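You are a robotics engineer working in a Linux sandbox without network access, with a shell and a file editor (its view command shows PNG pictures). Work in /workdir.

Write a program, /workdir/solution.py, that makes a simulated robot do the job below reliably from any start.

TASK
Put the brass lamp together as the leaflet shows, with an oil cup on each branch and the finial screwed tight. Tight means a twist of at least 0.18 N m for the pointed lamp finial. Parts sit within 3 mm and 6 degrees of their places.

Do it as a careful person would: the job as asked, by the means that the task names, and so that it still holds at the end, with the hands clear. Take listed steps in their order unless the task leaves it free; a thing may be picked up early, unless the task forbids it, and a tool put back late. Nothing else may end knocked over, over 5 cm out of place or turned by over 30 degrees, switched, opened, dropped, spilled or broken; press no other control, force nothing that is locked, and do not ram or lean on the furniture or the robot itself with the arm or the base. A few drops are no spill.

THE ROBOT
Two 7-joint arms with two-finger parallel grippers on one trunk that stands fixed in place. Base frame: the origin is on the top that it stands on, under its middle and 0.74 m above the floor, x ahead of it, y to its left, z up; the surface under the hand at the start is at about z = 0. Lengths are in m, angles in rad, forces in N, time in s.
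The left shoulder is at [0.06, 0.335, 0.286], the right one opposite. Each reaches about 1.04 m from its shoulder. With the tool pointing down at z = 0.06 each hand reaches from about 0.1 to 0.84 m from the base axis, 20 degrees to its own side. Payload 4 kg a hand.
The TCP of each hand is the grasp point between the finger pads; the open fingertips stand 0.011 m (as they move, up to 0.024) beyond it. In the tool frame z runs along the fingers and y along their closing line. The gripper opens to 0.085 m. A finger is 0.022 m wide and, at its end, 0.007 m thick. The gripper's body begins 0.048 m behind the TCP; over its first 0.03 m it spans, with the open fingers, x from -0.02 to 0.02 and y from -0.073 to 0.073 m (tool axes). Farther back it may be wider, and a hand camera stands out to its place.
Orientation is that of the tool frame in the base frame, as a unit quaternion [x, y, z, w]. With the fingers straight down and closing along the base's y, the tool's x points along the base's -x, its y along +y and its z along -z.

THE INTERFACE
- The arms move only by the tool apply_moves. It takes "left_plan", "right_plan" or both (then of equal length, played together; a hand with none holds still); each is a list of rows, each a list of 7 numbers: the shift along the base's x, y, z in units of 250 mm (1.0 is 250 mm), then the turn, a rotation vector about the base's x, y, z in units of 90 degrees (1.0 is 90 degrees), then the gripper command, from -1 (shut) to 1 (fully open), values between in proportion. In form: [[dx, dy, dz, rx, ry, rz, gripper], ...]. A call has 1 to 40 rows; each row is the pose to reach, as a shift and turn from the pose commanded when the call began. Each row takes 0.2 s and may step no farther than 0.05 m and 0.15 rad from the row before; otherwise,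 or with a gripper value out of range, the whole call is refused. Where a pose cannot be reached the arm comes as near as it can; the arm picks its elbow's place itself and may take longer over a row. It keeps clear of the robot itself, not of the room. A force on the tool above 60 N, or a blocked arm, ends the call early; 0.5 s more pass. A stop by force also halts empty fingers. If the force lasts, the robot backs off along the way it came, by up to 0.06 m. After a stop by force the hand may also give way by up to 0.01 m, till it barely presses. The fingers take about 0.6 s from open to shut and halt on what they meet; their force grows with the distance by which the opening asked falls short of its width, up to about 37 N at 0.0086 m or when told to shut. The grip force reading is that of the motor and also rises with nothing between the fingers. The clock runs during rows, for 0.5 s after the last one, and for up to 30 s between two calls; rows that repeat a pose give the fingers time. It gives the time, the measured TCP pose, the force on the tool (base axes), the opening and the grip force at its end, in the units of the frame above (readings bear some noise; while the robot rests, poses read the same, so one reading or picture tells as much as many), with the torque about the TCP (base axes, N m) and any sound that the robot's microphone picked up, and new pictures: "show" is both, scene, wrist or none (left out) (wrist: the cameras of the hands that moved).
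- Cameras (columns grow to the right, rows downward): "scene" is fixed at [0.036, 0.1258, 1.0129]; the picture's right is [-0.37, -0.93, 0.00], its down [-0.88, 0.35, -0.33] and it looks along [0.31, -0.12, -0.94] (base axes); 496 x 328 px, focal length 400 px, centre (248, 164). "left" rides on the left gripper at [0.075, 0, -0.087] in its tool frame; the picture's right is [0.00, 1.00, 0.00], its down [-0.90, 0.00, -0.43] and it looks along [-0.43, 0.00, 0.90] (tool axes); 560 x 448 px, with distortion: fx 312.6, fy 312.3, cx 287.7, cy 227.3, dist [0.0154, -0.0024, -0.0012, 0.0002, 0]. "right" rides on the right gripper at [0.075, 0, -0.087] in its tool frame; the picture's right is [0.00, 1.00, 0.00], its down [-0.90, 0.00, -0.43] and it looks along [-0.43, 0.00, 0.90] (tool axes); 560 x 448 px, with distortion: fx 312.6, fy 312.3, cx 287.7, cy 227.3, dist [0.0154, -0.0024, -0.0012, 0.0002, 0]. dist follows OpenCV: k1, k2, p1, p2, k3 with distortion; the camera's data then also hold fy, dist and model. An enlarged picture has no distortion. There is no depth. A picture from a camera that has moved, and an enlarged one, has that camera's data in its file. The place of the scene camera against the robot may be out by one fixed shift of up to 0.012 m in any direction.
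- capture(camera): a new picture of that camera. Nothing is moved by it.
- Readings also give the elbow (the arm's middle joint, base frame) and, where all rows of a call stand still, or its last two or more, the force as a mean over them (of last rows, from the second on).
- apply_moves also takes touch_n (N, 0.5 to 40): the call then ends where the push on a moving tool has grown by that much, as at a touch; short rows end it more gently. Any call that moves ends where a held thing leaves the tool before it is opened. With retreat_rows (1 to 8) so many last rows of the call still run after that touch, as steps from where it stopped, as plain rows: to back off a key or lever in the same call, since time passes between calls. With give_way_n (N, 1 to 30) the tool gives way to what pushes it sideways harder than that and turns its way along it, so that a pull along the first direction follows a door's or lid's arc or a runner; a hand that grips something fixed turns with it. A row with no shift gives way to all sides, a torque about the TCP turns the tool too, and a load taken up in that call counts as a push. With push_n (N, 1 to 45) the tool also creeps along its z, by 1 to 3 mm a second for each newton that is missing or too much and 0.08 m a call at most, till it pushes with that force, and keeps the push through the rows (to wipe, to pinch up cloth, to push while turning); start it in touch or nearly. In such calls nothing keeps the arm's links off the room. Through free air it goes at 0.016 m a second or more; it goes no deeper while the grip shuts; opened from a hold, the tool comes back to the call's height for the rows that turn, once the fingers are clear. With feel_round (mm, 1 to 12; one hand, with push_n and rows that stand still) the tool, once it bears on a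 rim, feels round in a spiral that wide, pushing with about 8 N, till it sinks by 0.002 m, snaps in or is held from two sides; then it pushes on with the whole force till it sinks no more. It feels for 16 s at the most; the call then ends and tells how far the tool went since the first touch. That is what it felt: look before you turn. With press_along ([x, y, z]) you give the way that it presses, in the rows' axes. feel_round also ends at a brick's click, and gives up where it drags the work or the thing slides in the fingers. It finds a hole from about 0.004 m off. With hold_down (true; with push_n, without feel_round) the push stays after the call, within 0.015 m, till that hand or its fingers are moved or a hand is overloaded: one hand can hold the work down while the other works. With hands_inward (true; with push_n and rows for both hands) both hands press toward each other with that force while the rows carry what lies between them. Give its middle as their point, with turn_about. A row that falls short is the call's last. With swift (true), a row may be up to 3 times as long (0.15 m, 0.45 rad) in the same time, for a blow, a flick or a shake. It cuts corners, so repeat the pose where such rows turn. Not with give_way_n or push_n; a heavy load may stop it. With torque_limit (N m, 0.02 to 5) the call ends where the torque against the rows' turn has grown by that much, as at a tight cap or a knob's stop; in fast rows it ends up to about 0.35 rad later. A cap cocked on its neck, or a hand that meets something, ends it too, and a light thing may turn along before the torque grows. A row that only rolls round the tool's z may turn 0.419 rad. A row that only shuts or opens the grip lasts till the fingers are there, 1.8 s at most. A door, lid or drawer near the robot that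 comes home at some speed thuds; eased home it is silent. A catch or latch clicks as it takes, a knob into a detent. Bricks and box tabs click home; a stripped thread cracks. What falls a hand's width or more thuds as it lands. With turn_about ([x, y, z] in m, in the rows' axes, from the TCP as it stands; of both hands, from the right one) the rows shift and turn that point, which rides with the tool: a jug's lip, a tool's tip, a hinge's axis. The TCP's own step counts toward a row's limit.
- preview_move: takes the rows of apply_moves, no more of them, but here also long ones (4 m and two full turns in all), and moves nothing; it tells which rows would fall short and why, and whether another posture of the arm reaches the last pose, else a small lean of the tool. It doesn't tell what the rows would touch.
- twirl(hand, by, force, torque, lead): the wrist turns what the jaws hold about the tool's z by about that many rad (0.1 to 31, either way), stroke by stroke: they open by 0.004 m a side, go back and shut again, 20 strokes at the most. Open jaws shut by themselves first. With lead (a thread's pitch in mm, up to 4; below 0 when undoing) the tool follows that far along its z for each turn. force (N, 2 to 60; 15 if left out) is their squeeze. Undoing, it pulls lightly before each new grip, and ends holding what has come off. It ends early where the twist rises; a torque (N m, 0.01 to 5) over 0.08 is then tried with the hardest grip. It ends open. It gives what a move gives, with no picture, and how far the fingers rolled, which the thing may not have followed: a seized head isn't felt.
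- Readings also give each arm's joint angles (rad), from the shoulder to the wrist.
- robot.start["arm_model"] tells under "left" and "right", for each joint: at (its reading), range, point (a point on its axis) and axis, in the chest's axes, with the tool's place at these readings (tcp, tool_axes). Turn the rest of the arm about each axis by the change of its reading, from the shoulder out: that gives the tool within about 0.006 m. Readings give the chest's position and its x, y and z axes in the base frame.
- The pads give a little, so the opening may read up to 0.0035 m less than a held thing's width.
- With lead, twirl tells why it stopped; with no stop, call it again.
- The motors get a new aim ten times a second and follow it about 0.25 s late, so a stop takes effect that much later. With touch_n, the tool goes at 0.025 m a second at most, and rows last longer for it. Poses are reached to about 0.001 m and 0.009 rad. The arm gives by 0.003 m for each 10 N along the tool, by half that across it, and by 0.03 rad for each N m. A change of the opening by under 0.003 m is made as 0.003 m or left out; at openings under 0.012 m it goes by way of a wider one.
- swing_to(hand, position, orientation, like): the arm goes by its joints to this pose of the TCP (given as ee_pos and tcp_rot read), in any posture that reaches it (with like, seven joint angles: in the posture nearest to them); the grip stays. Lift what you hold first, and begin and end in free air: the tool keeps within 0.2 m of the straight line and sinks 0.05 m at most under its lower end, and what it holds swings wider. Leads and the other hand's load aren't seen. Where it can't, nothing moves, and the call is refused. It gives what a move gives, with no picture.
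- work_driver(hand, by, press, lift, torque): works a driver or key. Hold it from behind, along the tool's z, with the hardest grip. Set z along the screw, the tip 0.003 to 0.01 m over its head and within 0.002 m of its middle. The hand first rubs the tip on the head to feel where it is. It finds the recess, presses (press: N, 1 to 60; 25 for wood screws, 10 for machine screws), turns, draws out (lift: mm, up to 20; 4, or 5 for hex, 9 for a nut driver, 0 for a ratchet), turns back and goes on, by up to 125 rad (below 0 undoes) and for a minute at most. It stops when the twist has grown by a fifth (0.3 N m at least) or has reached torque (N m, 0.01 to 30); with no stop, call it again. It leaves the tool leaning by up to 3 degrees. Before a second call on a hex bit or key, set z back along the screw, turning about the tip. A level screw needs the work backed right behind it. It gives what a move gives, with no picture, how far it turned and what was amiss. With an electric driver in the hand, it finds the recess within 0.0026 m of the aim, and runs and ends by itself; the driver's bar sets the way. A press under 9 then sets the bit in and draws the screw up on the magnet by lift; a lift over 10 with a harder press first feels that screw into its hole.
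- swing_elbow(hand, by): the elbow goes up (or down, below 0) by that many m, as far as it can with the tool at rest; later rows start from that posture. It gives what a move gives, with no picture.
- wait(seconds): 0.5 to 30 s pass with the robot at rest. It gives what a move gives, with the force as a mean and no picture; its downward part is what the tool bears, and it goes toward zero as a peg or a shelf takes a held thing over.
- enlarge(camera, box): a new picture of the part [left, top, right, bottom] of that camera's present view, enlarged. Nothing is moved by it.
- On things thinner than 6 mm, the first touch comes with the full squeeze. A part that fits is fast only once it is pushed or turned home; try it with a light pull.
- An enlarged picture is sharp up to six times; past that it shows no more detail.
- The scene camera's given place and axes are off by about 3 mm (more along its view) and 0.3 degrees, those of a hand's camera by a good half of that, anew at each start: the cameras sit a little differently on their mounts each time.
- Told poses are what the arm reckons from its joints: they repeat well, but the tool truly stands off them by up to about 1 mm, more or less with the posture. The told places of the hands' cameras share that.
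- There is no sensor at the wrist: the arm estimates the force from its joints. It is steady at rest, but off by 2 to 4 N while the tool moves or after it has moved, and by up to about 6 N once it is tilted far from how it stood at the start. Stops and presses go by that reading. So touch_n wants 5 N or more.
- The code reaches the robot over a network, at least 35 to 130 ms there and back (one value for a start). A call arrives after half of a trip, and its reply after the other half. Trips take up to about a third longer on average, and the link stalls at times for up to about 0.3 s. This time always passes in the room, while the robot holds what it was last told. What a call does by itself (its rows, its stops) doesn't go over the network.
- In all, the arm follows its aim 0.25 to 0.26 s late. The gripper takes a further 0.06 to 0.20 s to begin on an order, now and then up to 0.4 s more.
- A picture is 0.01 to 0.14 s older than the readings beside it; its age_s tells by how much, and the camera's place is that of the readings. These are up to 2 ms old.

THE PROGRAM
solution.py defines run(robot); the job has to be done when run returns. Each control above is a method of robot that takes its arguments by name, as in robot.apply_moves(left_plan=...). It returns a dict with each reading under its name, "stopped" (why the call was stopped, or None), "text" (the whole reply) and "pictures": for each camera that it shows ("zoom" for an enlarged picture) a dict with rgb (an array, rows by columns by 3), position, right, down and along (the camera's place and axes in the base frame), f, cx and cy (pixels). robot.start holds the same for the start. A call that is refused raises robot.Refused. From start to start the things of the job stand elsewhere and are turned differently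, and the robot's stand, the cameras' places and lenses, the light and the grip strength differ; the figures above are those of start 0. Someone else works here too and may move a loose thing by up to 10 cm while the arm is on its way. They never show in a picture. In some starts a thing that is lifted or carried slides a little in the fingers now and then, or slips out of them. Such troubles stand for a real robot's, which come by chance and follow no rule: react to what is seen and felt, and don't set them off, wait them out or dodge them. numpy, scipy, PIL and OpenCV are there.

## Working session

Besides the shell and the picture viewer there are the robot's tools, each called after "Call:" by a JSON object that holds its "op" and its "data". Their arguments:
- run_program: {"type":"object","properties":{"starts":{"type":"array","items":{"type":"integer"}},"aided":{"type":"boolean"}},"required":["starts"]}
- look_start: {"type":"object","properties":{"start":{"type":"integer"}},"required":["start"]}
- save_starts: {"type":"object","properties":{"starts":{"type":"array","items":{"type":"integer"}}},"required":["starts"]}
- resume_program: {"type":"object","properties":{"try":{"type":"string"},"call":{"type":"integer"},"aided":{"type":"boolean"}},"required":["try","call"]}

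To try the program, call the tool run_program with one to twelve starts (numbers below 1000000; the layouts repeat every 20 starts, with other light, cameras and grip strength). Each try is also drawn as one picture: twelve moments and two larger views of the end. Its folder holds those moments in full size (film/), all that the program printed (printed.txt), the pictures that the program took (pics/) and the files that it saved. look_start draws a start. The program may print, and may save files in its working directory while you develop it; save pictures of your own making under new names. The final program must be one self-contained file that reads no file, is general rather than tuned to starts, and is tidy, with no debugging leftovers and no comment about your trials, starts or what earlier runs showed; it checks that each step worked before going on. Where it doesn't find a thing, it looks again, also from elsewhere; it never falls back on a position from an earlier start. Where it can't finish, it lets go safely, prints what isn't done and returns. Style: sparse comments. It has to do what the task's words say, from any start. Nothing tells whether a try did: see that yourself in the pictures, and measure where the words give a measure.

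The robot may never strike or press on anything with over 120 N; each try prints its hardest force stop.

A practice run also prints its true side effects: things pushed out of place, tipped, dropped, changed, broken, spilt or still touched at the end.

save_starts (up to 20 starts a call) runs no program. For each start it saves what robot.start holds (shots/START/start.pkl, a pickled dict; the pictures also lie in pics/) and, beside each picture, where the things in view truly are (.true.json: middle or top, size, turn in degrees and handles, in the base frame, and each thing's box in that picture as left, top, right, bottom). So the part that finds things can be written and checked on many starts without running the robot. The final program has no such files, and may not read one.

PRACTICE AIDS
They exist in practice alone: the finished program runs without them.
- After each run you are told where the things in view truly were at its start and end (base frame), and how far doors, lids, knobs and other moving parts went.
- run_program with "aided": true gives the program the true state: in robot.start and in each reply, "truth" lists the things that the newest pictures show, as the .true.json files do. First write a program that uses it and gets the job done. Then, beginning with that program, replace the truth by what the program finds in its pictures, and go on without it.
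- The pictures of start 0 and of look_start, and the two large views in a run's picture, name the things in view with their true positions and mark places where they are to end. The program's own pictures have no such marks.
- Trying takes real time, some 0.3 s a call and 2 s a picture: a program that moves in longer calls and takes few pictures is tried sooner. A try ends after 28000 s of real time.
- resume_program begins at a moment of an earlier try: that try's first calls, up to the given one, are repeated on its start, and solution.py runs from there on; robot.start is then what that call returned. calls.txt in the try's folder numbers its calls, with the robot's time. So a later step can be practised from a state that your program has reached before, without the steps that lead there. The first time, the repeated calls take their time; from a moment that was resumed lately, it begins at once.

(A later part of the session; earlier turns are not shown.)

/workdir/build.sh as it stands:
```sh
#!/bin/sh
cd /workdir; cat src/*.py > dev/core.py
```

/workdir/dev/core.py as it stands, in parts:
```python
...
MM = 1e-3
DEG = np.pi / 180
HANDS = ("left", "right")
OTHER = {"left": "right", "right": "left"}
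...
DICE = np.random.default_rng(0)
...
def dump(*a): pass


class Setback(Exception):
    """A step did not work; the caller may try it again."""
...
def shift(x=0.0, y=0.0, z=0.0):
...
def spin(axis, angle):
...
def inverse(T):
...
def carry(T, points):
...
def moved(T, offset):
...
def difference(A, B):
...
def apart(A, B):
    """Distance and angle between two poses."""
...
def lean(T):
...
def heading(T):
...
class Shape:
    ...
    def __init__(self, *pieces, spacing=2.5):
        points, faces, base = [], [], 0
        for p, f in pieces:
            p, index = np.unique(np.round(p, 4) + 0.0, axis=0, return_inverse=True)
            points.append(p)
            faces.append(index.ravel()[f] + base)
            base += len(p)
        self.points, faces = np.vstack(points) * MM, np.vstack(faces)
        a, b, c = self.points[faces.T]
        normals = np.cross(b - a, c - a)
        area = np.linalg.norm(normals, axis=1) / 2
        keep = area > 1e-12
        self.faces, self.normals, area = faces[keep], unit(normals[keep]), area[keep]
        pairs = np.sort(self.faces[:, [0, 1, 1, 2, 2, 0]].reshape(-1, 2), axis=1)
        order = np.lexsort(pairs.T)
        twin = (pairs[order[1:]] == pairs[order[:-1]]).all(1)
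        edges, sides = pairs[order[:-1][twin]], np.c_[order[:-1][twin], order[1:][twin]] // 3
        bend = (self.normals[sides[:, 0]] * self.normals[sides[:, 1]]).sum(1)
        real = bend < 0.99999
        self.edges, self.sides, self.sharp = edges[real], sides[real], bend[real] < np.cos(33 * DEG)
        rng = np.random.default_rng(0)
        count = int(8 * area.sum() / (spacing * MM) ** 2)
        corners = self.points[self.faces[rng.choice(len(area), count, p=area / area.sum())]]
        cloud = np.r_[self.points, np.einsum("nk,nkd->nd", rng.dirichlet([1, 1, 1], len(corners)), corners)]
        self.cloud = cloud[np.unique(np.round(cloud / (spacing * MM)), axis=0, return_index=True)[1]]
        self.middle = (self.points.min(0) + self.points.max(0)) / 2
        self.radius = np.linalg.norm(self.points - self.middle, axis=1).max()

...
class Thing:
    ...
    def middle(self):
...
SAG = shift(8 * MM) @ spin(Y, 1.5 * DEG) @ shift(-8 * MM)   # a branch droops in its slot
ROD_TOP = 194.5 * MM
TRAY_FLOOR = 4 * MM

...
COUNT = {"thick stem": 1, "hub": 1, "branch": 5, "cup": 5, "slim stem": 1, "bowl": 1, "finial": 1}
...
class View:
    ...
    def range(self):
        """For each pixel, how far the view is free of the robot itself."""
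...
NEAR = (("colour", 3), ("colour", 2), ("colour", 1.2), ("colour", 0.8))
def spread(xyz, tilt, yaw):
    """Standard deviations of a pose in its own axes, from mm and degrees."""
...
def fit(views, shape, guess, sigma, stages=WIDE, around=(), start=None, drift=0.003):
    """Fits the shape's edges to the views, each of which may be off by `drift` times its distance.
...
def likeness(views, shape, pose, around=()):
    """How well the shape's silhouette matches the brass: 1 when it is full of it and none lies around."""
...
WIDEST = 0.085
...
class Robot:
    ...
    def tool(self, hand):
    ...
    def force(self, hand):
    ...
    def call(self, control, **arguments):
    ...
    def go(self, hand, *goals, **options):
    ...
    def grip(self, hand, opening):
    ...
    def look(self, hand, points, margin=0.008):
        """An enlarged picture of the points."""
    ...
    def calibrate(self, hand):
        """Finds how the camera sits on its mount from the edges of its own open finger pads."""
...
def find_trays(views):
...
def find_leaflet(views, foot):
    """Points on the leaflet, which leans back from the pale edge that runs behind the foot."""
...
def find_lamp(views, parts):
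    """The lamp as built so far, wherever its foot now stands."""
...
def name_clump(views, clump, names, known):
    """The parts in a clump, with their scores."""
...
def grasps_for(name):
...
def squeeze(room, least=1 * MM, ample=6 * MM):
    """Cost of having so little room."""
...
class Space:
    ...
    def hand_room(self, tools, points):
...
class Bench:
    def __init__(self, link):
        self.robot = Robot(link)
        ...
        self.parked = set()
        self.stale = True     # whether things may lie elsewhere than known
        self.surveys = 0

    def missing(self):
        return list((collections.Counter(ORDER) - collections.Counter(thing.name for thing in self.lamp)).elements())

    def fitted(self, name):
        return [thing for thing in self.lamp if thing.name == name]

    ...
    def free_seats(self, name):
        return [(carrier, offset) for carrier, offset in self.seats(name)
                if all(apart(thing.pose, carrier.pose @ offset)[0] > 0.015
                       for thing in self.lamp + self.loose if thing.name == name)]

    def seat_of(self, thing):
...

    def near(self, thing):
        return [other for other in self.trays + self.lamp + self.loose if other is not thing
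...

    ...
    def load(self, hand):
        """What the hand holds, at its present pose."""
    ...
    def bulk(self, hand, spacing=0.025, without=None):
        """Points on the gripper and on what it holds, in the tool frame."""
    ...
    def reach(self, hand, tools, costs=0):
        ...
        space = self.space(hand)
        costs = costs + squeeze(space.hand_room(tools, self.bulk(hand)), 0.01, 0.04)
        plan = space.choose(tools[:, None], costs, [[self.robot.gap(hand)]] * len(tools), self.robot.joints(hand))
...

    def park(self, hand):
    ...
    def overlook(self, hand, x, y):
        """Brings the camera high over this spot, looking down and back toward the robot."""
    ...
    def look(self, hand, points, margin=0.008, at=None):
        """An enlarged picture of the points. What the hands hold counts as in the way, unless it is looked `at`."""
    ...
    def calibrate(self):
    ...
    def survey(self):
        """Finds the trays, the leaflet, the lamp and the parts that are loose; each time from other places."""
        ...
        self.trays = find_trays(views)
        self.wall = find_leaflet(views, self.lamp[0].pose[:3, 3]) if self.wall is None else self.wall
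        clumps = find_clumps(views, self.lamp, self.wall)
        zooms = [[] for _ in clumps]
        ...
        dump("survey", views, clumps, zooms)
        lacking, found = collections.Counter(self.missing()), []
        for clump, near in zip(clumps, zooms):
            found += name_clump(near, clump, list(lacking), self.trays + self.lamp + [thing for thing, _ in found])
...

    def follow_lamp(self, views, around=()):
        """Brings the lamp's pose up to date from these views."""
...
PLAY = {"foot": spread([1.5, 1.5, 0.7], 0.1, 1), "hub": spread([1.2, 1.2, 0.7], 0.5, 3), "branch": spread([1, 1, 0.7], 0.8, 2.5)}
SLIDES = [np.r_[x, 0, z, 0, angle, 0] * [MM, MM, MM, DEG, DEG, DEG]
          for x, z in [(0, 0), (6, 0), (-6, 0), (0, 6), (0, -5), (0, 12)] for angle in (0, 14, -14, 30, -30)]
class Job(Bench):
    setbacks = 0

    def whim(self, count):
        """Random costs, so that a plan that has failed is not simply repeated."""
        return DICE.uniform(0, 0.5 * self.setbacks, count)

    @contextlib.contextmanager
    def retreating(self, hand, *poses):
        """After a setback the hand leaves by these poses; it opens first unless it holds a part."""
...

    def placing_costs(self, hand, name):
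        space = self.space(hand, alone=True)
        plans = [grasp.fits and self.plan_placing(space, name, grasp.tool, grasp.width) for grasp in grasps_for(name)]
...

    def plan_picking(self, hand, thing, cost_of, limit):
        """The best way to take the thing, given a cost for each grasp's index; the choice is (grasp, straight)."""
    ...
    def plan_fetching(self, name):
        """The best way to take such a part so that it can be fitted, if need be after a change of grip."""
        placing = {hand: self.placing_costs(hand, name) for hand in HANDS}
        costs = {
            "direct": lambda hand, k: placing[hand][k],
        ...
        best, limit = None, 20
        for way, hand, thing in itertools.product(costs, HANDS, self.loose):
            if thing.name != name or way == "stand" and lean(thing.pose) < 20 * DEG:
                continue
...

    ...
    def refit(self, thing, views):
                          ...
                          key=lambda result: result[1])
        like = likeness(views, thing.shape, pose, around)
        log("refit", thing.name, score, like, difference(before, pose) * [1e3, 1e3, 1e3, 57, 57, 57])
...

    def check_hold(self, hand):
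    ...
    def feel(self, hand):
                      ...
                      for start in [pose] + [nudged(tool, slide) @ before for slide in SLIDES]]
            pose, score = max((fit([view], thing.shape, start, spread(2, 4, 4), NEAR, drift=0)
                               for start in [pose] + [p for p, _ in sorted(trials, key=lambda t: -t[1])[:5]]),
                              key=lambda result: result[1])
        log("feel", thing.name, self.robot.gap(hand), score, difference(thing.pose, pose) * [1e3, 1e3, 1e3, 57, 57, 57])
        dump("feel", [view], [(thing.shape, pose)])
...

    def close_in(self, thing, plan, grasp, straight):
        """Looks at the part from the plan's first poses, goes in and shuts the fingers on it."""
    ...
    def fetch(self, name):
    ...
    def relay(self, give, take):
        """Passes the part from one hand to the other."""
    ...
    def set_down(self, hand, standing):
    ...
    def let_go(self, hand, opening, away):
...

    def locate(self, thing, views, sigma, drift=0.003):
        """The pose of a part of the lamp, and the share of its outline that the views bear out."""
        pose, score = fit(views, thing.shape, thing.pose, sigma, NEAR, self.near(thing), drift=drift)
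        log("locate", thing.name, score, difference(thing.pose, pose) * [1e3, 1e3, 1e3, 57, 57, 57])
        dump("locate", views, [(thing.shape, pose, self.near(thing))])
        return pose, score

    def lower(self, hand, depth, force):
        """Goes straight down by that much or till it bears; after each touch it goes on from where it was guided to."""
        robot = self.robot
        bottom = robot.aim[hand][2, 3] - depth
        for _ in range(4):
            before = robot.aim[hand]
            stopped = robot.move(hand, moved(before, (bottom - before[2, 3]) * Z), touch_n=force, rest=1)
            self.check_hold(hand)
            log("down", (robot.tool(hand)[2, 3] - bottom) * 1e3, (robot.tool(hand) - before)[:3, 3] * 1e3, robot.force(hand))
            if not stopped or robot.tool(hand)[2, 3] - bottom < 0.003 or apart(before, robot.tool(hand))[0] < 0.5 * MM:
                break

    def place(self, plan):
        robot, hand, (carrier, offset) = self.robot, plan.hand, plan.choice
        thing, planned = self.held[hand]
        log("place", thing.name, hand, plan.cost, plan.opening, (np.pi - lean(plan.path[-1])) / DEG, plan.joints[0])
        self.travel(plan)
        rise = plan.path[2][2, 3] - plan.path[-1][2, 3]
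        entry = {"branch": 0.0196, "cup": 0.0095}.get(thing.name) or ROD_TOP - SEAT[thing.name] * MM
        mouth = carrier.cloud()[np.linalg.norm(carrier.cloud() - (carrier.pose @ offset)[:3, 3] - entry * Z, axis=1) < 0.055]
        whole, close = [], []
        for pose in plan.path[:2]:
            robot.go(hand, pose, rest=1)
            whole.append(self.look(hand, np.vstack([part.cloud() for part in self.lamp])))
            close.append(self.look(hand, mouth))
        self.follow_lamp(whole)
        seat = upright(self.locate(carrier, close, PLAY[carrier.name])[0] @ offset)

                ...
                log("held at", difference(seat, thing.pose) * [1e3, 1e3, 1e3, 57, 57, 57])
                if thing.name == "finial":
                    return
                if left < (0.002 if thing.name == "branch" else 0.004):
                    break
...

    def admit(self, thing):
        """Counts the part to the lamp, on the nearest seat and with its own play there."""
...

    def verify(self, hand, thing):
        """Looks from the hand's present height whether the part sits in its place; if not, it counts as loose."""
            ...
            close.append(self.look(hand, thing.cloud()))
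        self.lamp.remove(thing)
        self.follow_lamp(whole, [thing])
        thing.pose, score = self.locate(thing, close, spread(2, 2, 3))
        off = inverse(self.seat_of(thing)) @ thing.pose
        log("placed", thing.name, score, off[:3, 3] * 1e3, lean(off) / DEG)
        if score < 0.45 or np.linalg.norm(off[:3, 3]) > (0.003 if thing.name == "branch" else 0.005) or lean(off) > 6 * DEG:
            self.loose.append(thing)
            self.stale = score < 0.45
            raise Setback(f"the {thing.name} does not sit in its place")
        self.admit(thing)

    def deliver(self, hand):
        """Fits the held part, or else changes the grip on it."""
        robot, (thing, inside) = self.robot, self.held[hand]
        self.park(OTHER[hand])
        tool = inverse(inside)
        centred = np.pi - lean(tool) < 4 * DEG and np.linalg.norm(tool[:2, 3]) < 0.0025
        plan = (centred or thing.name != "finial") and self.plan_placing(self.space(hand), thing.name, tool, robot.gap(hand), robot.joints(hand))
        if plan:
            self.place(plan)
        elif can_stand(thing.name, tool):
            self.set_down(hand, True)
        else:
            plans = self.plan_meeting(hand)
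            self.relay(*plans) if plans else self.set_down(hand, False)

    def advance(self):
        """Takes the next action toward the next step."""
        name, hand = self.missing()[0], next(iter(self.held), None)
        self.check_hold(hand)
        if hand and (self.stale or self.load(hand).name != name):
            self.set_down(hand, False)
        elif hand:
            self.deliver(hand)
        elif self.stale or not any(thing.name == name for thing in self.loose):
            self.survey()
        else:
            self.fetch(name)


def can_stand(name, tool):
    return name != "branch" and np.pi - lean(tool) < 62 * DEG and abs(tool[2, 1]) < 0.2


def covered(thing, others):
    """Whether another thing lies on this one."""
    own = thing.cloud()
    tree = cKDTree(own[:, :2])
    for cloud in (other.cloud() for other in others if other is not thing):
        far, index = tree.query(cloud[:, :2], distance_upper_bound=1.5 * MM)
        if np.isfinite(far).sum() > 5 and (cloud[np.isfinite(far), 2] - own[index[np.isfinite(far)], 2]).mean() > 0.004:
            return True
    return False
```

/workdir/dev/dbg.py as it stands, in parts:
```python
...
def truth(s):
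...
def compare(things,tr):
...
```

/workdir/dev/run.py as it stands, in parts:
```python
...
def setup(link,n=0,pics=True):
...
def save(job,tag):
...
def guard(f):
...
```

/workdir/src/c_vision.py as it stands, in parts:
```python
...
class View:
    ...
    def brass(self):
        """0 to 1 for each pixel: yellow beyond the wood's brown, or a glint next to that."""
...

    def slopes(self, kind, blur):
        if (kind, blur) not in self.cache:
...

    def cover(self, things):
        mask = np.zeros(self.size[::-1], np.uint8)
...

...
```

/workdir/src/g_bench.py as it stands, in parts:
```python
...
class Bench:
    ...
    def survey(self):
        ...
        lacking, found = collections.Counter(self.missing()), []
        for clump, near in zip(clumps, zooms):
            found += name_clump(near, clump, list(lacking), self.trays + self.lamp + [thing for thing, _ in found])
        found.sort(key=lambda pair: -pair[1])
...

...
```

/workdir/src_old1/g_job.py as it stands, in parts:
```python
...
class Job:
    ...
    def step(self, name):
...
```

View /workdir/tmp/a.png

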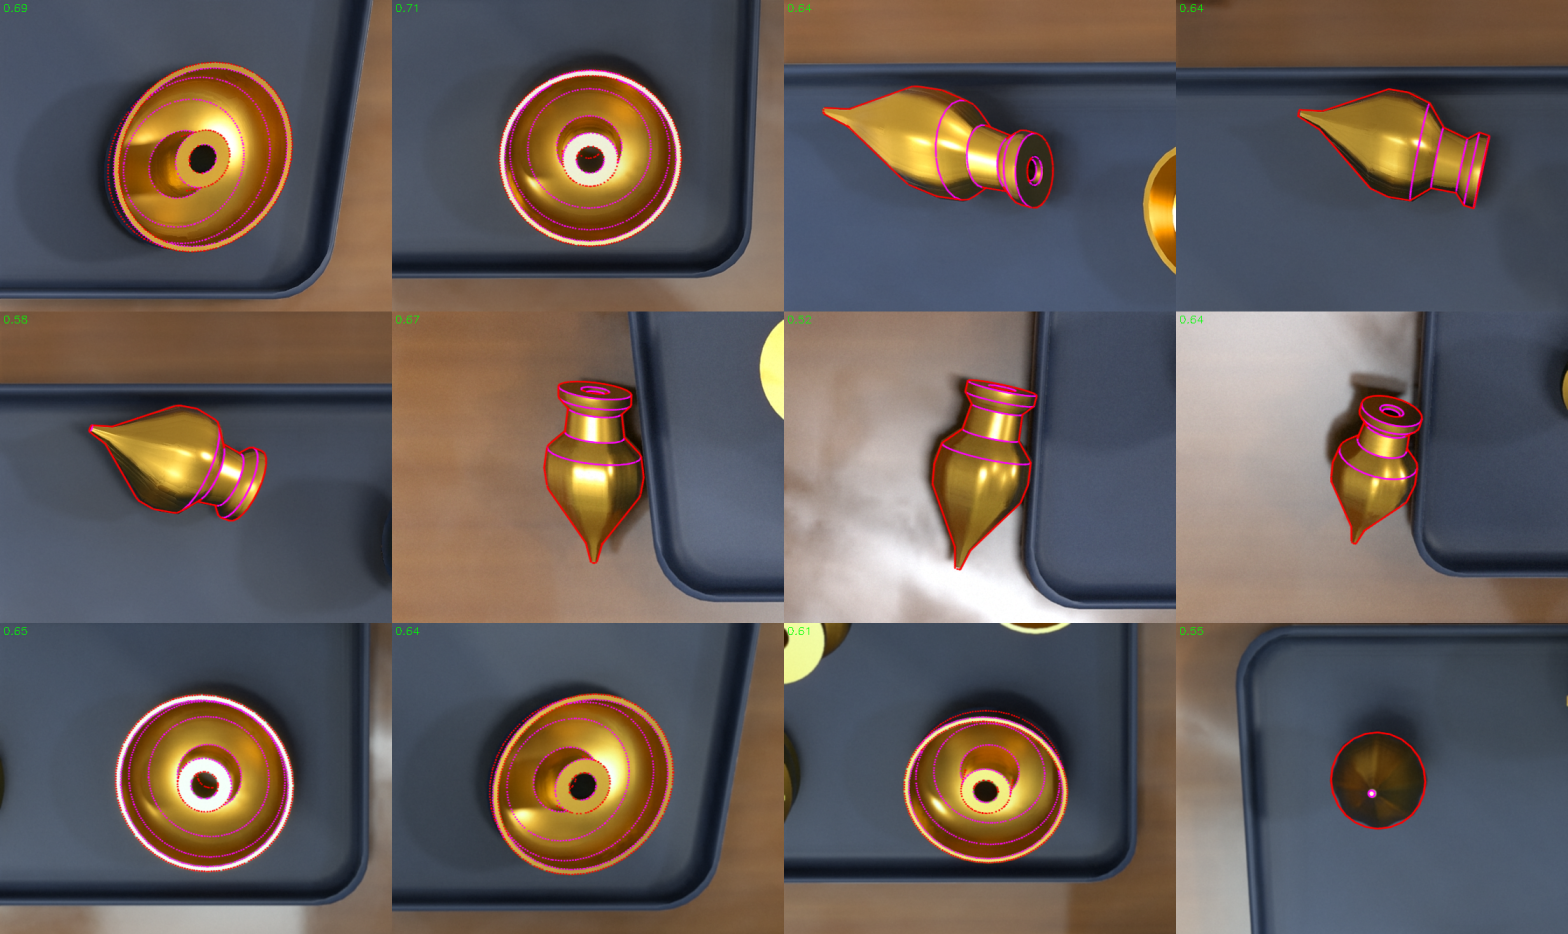

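```bash
cd /workdir; python - <<'EOF'
import re
def sub(path,a,b,n=1):
    s=open(path).read(); assert s.count(a)>=1,(path,a); open(path,'w').write(s.replace(a,b) if n==0 else s.replace(a,b,n))
sub('src/a_geom.py','np.cos(33 * DEG)','np.cos(43 * DEG)')
sub('src/b_parts.py','TRAY_FLOOR = 4 * MM','THREAD = 6 * MM                        # how far the finial is screwed down\nTRAY_FLOOR = 4 * MM')
g='src/g_bench.py'
sub(g,'''                if all(apart(thing.pose, carrier.pose @ offset)[0] > 0.015
                       for thing in self.lamp + self.loose if thing.name == name)]
''','''                if all(apart(thing.pose, carrier.pose @ offset)[0] > 0.015 for thing in self.fitted(name))]
''')
sub(g,'''    def near(self, thing):''','''    def sits(self, thing):
        """Whether the part's pose is that of a seat; the finial may still stand high on its thread."""
        off = inverse(self.seat_of(thing)) @ thing.pose
        off[2, 3] -= np.clip(off[2, 3], 0, THREAD * (thing.name == "finial"))
        return np.linalg.norm(off[:3, 3]) < (0.003 if thing.name == "branch" else 0.005) and lean(off) < 6 * DEG

    def admit(self, thing):
        """Counts the part to the lamp, on the nearest seat and with its own play there."""
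        seat = self.seat_of(thing)
        play = inverse(seat) @ thing.pose
        keep = {"cup": [1, 1, 0], "finial": [0, 0, 1]}.get(thing.name, [0, 0, 0])
        thing.pose = seat @ shift(*play[:3, 3] * keep) @ spin(Z, heading(play))
        thing.pose = thing.pose @ SAG if thing.name == "branch" else thing.pose
        self.lamp += [thing] * (thing not in self.lamp)

    def near(self, thing):''')
sub(g,'''        self.surveys = 0
''','''        self.surveys = 0
        self.setbacks = 0     # since the last step that was done

    def whim(self, count):
        """Random costs, so that a plan that has failed is not simply repeated."""
        return DICE.uniform(0, min(0.5 * self.setbacks, 3), count)
''')
sub(g,'''costs = costs + squeeze(space.hand_room(tools, self.bulk(hand)), 0.01, 0.04)''','''costs = costs + squeeze(space.hand_room(tools, self.bulk(hand)), 0.01, 0.04) + 0.3 * self.whim(len(tools))''')
sub(g,'''        self.wall = find_leaflet(views, self.lamp[0].pose[:3, 3]) if self.wall is None else self.wall
''','''        self.loose = []
        if self.wall is None:
            self.wall = find_leaflet(views, self.lamp[0].pose[:3, 3])
        else:
            self.inspect()
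''')
sub(g,'''        lacking, found = collections.Counter(self.missing()), []
''','''        lacking, found = collections.Counter(self.missing()), [(thing, 1) for thing in self.loose]
''')
s=open(g).read().rstrip('\n')+'''

    def locate(self, thing, views, sigma, drift=0.003):
        """The pose of a part of the lamp, and the share of its outline that the views bear out."""
        pose, score = fit(views, thing.shape, thing.pose, sigma, NEAR, self.near(thing), drift=drift)
        log("locate", thing.name, score, difference(thing.pose, pose) * [1e3, 1e3, 1e3, 57, 57, 57])
        dump("locate", views, [(thing.shape, pose, self.near(thing))])
        return pose, score

    def inspect(self):
        """Looks round the lamp: gives up branches and cups that have left their seats, and admits parts found on one."""
        foot, views = self.lamp[0].pose, []
        hand = "left" if foot[1, 3] > 0 else "right"
        self.robot.grip(hand, WIDEST)
        for offset in [(0.06, 0.08), (0.1, 0), (0.06, -0.08), (0.02, 0)]:
            self.overlook(hand, *foot[:2, 3] + offset)
            views.append(self.look(hand, carry(foot @ spin(Z, np.arange(8.0)), np.array([[0.11, 0, 0.15]]))[:, 0]))
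        self.follow_lamp(views)
        for thing in self.fitted("cup") + self.fitted("branch"):
            thing.pose, score = self.locate(thing, views, spread(2, 2, 3))
            if score > 0.35 and self.sits(thing):
                self.admit(thing)
            else:
                self.lamp.remove(thing)
                self.loose += [thing] * (score > 0.55)
        for name in self.missing():
            variants = {"hub": spin(Z, np.arange(0, 72, 12) * DEG), "finial": [shift(z=THREAD)], "branch": [SAG]}
            things = [Thing(name, carrier.pose @ offset @ variant)
                      for carrier, offset in self.free_seats(name) for variant in variants.get(name, [np.eye(4)])]
            pose, score = max((self.locate(thing, views, spread(2, 2, 6)) for thing in things), key=lambda pair: pair[1])
            if score < 0.55 or not self.sits(Thing(name, pose)):
                break
            self.admit(Thing(name, pose))
'''
open(g,'w').write(s)
h='src/h_job.py'
sub(h,'''    setbacks = 0

    def whim(self, count):
        """Random costs, so that a plan that has failed is not simply repeated."""
        return DICE.uniform(0, 0.5 * self.setbacks, count)
''','''    tight = checked = False
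''')
sub(h,'''    def placing_costs(self, hand, name):
        space = self.space(hand, alone=True)''','''    def placing_costs(self, hand, name, without=None):
        space = self.space(hand, without, True)''')
sub(h,'''        placing = {hand: self.placing_costs(hand, name) for hand in HANDS}
''','''        things = [thing for thing in self.loose if thing.name == name]
        misfit = next(filter(raised, things), None)
        placing = {hand: self.placing_costs(hand, name, misfit) for hand in HANDS}
''')
sub(h,'''itertools.product(costs, HANDS, self.loose):
            if thing.name != name or way == "stand" and''','''itertools.product(costs, HANDS, [misfit] if misfit else things):
            if way == "stand" and''')
sub(h,'''        like = likeness(views, thing.shape, pose, around)''','''        like = 1 if raised(thing) else likeness(views, thing.shape, pose, around)''')
sub(h,'''            pose, score = max((fit([view], thing.shape, start, spread(2, 4, 4), NEAR, drift=0)
                               for start in [pose] + [p for p, _ in sorted(trials, key=lambda t: -t[1])[:5]]),
                              key=lambda result: result[1])
''','''            other = max((fit([view], thing.shape, start, spread(2, 4, 4), NEAR, drift=0)
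                         for start, _ in sorted(trials, key=lambda trial: -trial[1])[:5]), key=lambda result: result[1])
            pose, score = other if other[1] > score + 0.08 else (pose, score)
''')
s=open(h).read()
a=s.index('    def locate(self'); b=s.index('    def lower(self'); s=s[:a]+s[b:]
a=s.index('    def admit(self'); b=s.index('    def verify(self'); s=s[:a]+s[b:]
open(h,'w').write(s)
sub(h,'''                if thing.name == "finial":
                    return
                if left < (0.002 if thing.name == "branch" else 0.004):''','''                if left < {"branch": 0.002, "finial": THREAD + 0.002}.get(thing.name, 0.004):''')
sub(h,'''        self.lamp.remove(thing)
        self.follow_lamp(whole, [thing])
        thing.pose, score = self.locate(thing, close, spread(2, 2, 3))
        off = inverse(self.seat_of(thing)) @ thing.pose
        log("placed", thing.name, score, off[:3, 3] * 1e3, lean(off) / DEG)
        if score < 0.45 or np.linalg.norm(off[:3, 3]) > (0.003 if thing.name == "branch" else 0.005) or lean(off) > 6 * DEG:
            self.loose.append(thing)
            self.stale = score < 0.45
            raise Setback(f"the {thing.name} does not sit in its place")
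        self.admit(thing)
''','''        self.lamp.remove(thing)
        self.follow_lamp(whole, [thing])
        thing.pose, score = self.locate(thing, close, spread([2, 2, 3], 2, 3))
        log("placed", thing.name, score, (inverse(self.seat_of(thing)) @ thing.pose)[:3, 3] * 1e3, lean(inverse(self.seat_of(thing)) @ thing.pose) / DEG)
        if score < 0.45 or not self.sits(thing):
            self.loose.append(thing)
            self.stale = score < 0.45 or thing.name == "finial"
            raise Setback(f"the {thing.name} does not sit in its place")
        self.admit(thing)

    def tighten(self):
        """Screws down the finial, which stands on its thread."""
        robot, (finial,) = self.robot, self.fitted("finial")
        plans = [self.plan_picking(hand, finial, lambda k: 0 if grasps_for("finial")[k].fits else np.inf, 10) for hand in HANDS]
        if not any(plans):
            raise Setback("the finial cannot be reached")
        plan = min(filter(None, plans), key=lambda plan: plan.cost)
        hand = plan.hand
        self.park(OTHER[hand])
        self.close_in(finial, plan, *plan.choice)
        del self.held[hand]
        start, high = robot.aim[hand], finial.pose[2, 3] - self.seat_of(finial)[2, 3]
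        rolled = []

        def twirl(by, torque):
            stopped = robot.call("twirl", hand=hand, by=by, lead=1, torque=torque)
            rolled.append(robot.reading["fingers rolled"])
            log("twirl", torque, rolled[-1], robot.reading["strokes"], stopped, robot.force(hand))
            sunk = min(sum(rolled) / (2 * np.pi) * MM, high)
            robot.go(hand, start @ shift(z=sunk) @ spin(Z, heading(inverse(start) @ robot.tool(hand))), opening=plan.opening)
            return "twist" in (stopped or "")

        with self.retreating(hand, moved(start, 0.07 * Z)):
            for _ in range(7):
                if twirl(13, SNUG):
                    twirl(1, FIRM)
                    if twirl(1, SNUG):
                        break
            else:
                raise Setback("the finial does not come tight")
        self.let_go(hand, plan.opening, moved(start, 0.05 * Z))
        finial.pose = self.seat_of(finial)
        self.verify(hand, finial)
        self.tight = finial.pose[2, 3] - self.seat_of(finial)[2, 3] < THREAD / 2
        if not self.tight:
            raise Setback("the finial is stiff but not down")
''')
sub(h,'''            self.relay(*plans) if plans else self.set_down(hand, False)
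''','''            if not plans:
                self.set_down(hand, False)
                raise Setback(f"the {thing.name} cannot be fitted with this grip")
            self.relay(*plans)
''')
s=open(h).read()
a=s.index('    def advance(self'); b=s.index('def can_stand')
s=s[:a]+'''    def advance(self):
        """Takes the next action toward the next step."""
        name, hand = next(iter(self.missing()), None), next(iter(self.held), None)
        self.check_hold(hand)
        if hand and (self.stale or self.load(hand).name != name):
            self.set_down(hand, False)
        elif hand:
            self.deliver(hand)
        elif self.stale:
            self.survey()
        elif any(thing.name == name for thing in self.loose):
            self.fetch(name)
        elif name:
            self.stale = True
            raise Setback(f"no {name} is to be seen")
        elif not self.tight:
            self.tighten()
        else:
            self.stale = True
            self.inspect()
            self.checked = not self.missing()

    def assemble(self):
        self.calibrate()
        reached, actions = 0, 0
        while not self.checked and self.setbacks < 12 and actions < 40:
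            try:
                self.advance()
            except Setback as setback:
                log("SETBACK", setback)
                self.setbacks += 1
            actions += 1
            if len(self.lamp) + self.tight > reached:
                reached, actions, self.setbacks = len(self.lamp) + self.tight, 0, 0

    def finish(self):
        """Puts down what is still held and takes the hands away."""
        for hand in [*self.held] * 3:
            with contextlib.suppress(Setback):
                self.check_hold(hand)
                if hand in self.held:
                    self.set_down(hand, False)
        for hand in HANDS:
            with contextlib.suppress(Setback):
                self.park(hand)


def raised(thing):
    """Whether the thing is too high up to lie on the table, a tray or the rack."""
    return thing.middle()[2] > 0.06


'''+s[b:]+'''

def run(robot):
    job = Job(robot)
    try:
        job.assemble()
    except Setback as setback:
        print(f"Cannot begin: {setback}.")
    finally:
        job.finish()
    undone = [f"{name} not fitted" for name in job.missing()] + ["finial not tight"] * (not job.tight)
    print("The lamp is together and the finial is tight." if job.checked else
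          "Not done: " + ", ".join(undone or ["the last look at the lamp"]) + ".")
'''
s=s.replace('''SLIDES = [''','''SNUG, FIRM = 0.24, 0.33   # N m: the twist that the finial has to hold, and that it is given if the grip allows
SLIDES = [''',1)
open(h,'w').write(s)
EOF
./build.sh
cat >> dev/run.py <<'EOF'
def full(link):
    L=setup(link); lg=core.log
    def log(*a):
        if a[0]=='SETBACK': a=(*a,' < '.join(f'{x.name}:{x.lineno}' for x in traceback.extract_tb(a[1].__traceback__)[::-1]))
        lg(*a)
    core.log=log
    adv=core.Job.advance
    def advance(job):
        try: adv(job)
        finally: save(job,L.n)
    core.Job.advance=advance
    guard(lambda: core.run(L)); lg('END cpu',time.process_time())
EOF
cat > solution.py <<'EOF'
import sys; sys.path.insert(0,'/workdir/dev')
from run import full
def run(link): full(link)
EOF
python -c "
import sys; sys.path.insert(0,'dev'); import run; print('ok')"; python -m pyflakes dev/core.py 2>/dev/null | head
```

```text
ok
```

```bash
cd /workdir; sed -i 's/"finial": \[shift(z=THREAD)\], "branch": \[SAG\]}/"branch": [SAG],\n                        "finial": [np.eye(4), shift(z=THREAD)]}/' src/g_bench.py; ./build.sh; grep -n -A2 'variants = ' src/g_bench.py
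cat > dev/sum.sh <<'EOF'
#!/bin/sh
# summary of the logs of a run number
for d in /workdir/runs/$1_start*; do echo "== $(basename $d) $(tail -1 $d/log.txt | cut -c1-60) $(tail -1 $d/printed.txt | cut -c1-100)"; grep -E 'SETBACK|EXC|REFUSED|SOUND|left the tool' $d/log.txt | sed 's/ < advance.*//' | cut -c1-${2:-170}; done
EOF
chmod +x dev/sum.sh
```

```text
215:            variants = {"hub": spin(Z, np.arange(0, 72, 12) * DEG), "branch": [SAG],
216-                        "finial": [np.eye(4), shift(z=THREAD)]}
217-            things = [Thing(name, carrier.pose @ offset @ variant)
```

Call:
{"op": "run_program", "data": {"starts": [3,4,5,6,7,8]}}

```text
start 3: the simulator could not run this start; take another

start 4: the simulator could not run this start; take another

start 5: the simulator could not run this start; take another

start 6: the simulator could not run this start; take another

start 7: the simulator could not run this start; take another

start 8: the simulator could not run this start; take another
```

```bash
cd /workdir; ls -la runs | tail -12; ls runs/020* 2>/dev/null | head -30; free -m; df -h . | tail -1; ps aux --sort=-%mem | head -8 | cut -c1-200
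```

```text
drwxr-xr-x  5 agent agent 4096 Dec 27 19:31 015_start1
drwxr-xr-x  5 agent agent 4096 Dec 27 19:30 015_start2
drwxr-xr-x  5 agent agent 4096 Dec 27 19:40 016_start2
drwxr-xr-x  4 agent agent 4096 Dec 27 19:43 017_start2
drwxr-xr-x  5 agent agent 4096 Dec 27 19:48 018_start2
drwxr-xr-x  5 agent agent 4096 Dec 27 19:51 019_start2
drwxr-xr-x  5 agent agent 4096 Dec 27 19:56 020_start3
drwxr-xr-x  5 agent agent 4096 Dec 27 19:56 020_start4
drwxr-xr-x  5 agent agent 4096 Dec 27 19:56 020_start5
drwxr-xr-x  5 agent agent 4096 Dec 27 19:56 020_start6
drwxr-xr-x  5 agent agent 4096 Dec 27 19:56 020_start7
drwxr-xr-x  5 agent agent 4096 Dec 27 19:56 020_start8
runs/020_start3:
d
log.txt
pics
printed.txt
solution.py
survey126.pkl
trace.txt

runs/020_start4:
d
log.txt
pics
printed.txt
solution.py
survey135.pkl
trace.txt

runs/020_start5:
d
log.txt
pics
printed.txt
solution.py
survey133.pkl
trace.txt

runs/020_start6:
d
log.txt
               total        used        free      shared  buff/cache   available
Mem:            3984         335        3723          13          99        3649
Swap:              0           0           0
/dev/vda        252G  3.8G   78G   5% /
USER       PID %CPU %MEM    VSZ   RSS TTY      STAT START   TIME COMMAND
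root         1  0.3  0.3  68636 14092 ?        S<Ll 17:23   0:33 /process_api --firecracker-init --addr 0.0.0.0:2024 --max-ws-buffer-size 32768 --block-local-connections --log-vsock-port 5002 --contro
agent     4085  0.0  0.1   7112  4168 ?        R    20:07   0:00 ps aux --sort=-%mem
agent      445  0.0  0.0   6240  3492 ?        Ss   17:23   0:00 bash /dev/fd/3
agent     4074  0.0  0.0   6240  3484 ?        S    20:07   0:00 bash /dev/fd/3
agent     4087  0.0  0.0   7696  3364 ?        S    20:07   0:00 cut -c1-200
agent     4086  0.0  0.0   7696  3140 ?        S    20:07   0:00 head -8
```

```bash
cd /workdir; for d in runs/020_start*; do echo $d; stat -c '%y' $d/log.txt; tail -2 $d/log.txt | cut -c1-160; cat $d/printed.txt | tail -3; done; dmesg 2>/dev/null | tail -5
```

```text
runs/020_start3
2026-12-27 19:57:06.525788591 +0000
[126 137s 122r] clump 91 [ 0.182 -0.115  0.029] thick stem 0.6951
[126 137s 128r] clump 90 [ 0.395 -0.206  0.03 ] cup 0.8259
runs/020_start4
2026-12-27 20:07:09.741814033 +0000
[135 130s 121r] clump 91 [ 0.397 -0.475  0.028] cup 0.915
[135 130s 720r] clump 85 [ 0.316 -0.455  0.028] cup 0.8955
runs/020_start5
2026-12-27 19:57:07.753788642 +0000
[133 131s 123r] clump 85 [0.292 0.468 0.025] branch 0.6199
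[133 131s 130r] clump 84 [ 0.334 -0.192  0.027] cup 0.8819
runs/020_start6
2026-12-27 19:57:09.553788718 +0000
[130 131s 126r] clump 83 [ 0.257 -0.31   0.029] cup 0.8579
[130 131s 131r] clump 82 [ 0.41  -0.268  0.029] cup 0.8512
runs/020_start7
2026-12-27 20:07:09.381814018 +0000
[126 127s 120r] clump 115 [0.204 0.326 0.018] branch 0.6159
[126 127s 720r] clump 94 [ 0.131 -0.182  0.03 ] thick stem 0.7588
runs/020_start8
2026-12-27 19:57:03.593788467 +0000
[132 134s 119r] clump 84 [ 0.333 -0.333  0.028] cup 0.8832
[132 134s 125r] clump 81 [0.213 0.437 0.034] branch 0.646
```

```bash
cd /workdir; cat > tmp/mem.py <<'EOF'
import sys,resource,time; sys.path.insert(0,'/workdir/dev')
from dbg import *
def m(t): print(t,resource.getrusage(0).ru_maxrss//1024,'MB',round(time.process_time(),1))
m('import')
views,clumps,zooms=pickle.load(open('runs/020_start4/survey135.pkl','rb')); m('load')
lamp=find_lamp(views,[Thing('foot',np.eye(4))]); trays=find_trays(views); m('trays')
found=[]
for c in clumps: found+=name_clump(zooms.pop(0) if sys.argv[1]=='pop' else zooms[len(found)],c,list(COUNT),trays+lamp+[t for t,_ in found])
m('named'); print(len(found),[round(s,2) for _,s in found],compare([t for t,_ in found]+lamp,truth(4)))
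EOF
python tmp/mem.py keep
python - <<'EOF'
p='/workdir/src/c_vision.py'; s=open(p).read()
a=s.index('    def slopes'); b=s.index('    def cover')
s=s[:a]+'''    @functools.lru_cache(maxsize=24)
    def slopes(self, kind, blur):
        image = self.brass()[..., None] if kind == "brass" else np.sqrt(self.rgb / np.float32(255))
        image = cv2.GaussianBlur(image, (0, 0), blur)
        return [cv2.Sobel(image, -1, *d, ksize=3) * np.float32(blur / 3.2) for d in ((1, 0), (0, 1))]

'''+s[b:]
open(p,'w').write(s)
p='/workdir/src/g_bench.py'; s=open(p).read()
s=s.replace('''        for clump, near in zip(clumps, zooms):
            found += name_clump(near, clump,''','''        for clump in clumps:
            found += name_clump(zooms.pop(0), clump,''')
open(p,'w').write(s)
EOF
./build.sh; python tmp/mem.py pop
```

```text
import 108 MB 0.9
load 128 MB 0.9
trays 275 MB 3.7
named 1040 MB 31.0
15 [np.float64(0.86), np.float64(0.72), np.float64(0.79), np.float64(0.56), np.float64(0.59), np.float64(0.87), np.float64(0.86), np.float64(0.91), np.float64(0.9), np.float64(0.61), np.float64(0.6), np.float64(0.66), np.float64(0.61), np.float64(0.6), np.float64(0.58)] []
import 108 MB 0.9
load 128 MB 0.9
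trays 275 MB 4.0
named 320 MB 35.8
15 [np.float64(0.86), np.float64(0.72), np.float64(0.79), np.float64(0.56), np.float64(0.59), np.float64(0.87), np.float64(0.86), np.float64(0.91), np.float64(0.9), np.float64(0.61), np.float64(0.6), np.float64(0.66), np.float64(0.61), np.float64(0.6), np.float64(0.58)] []
```

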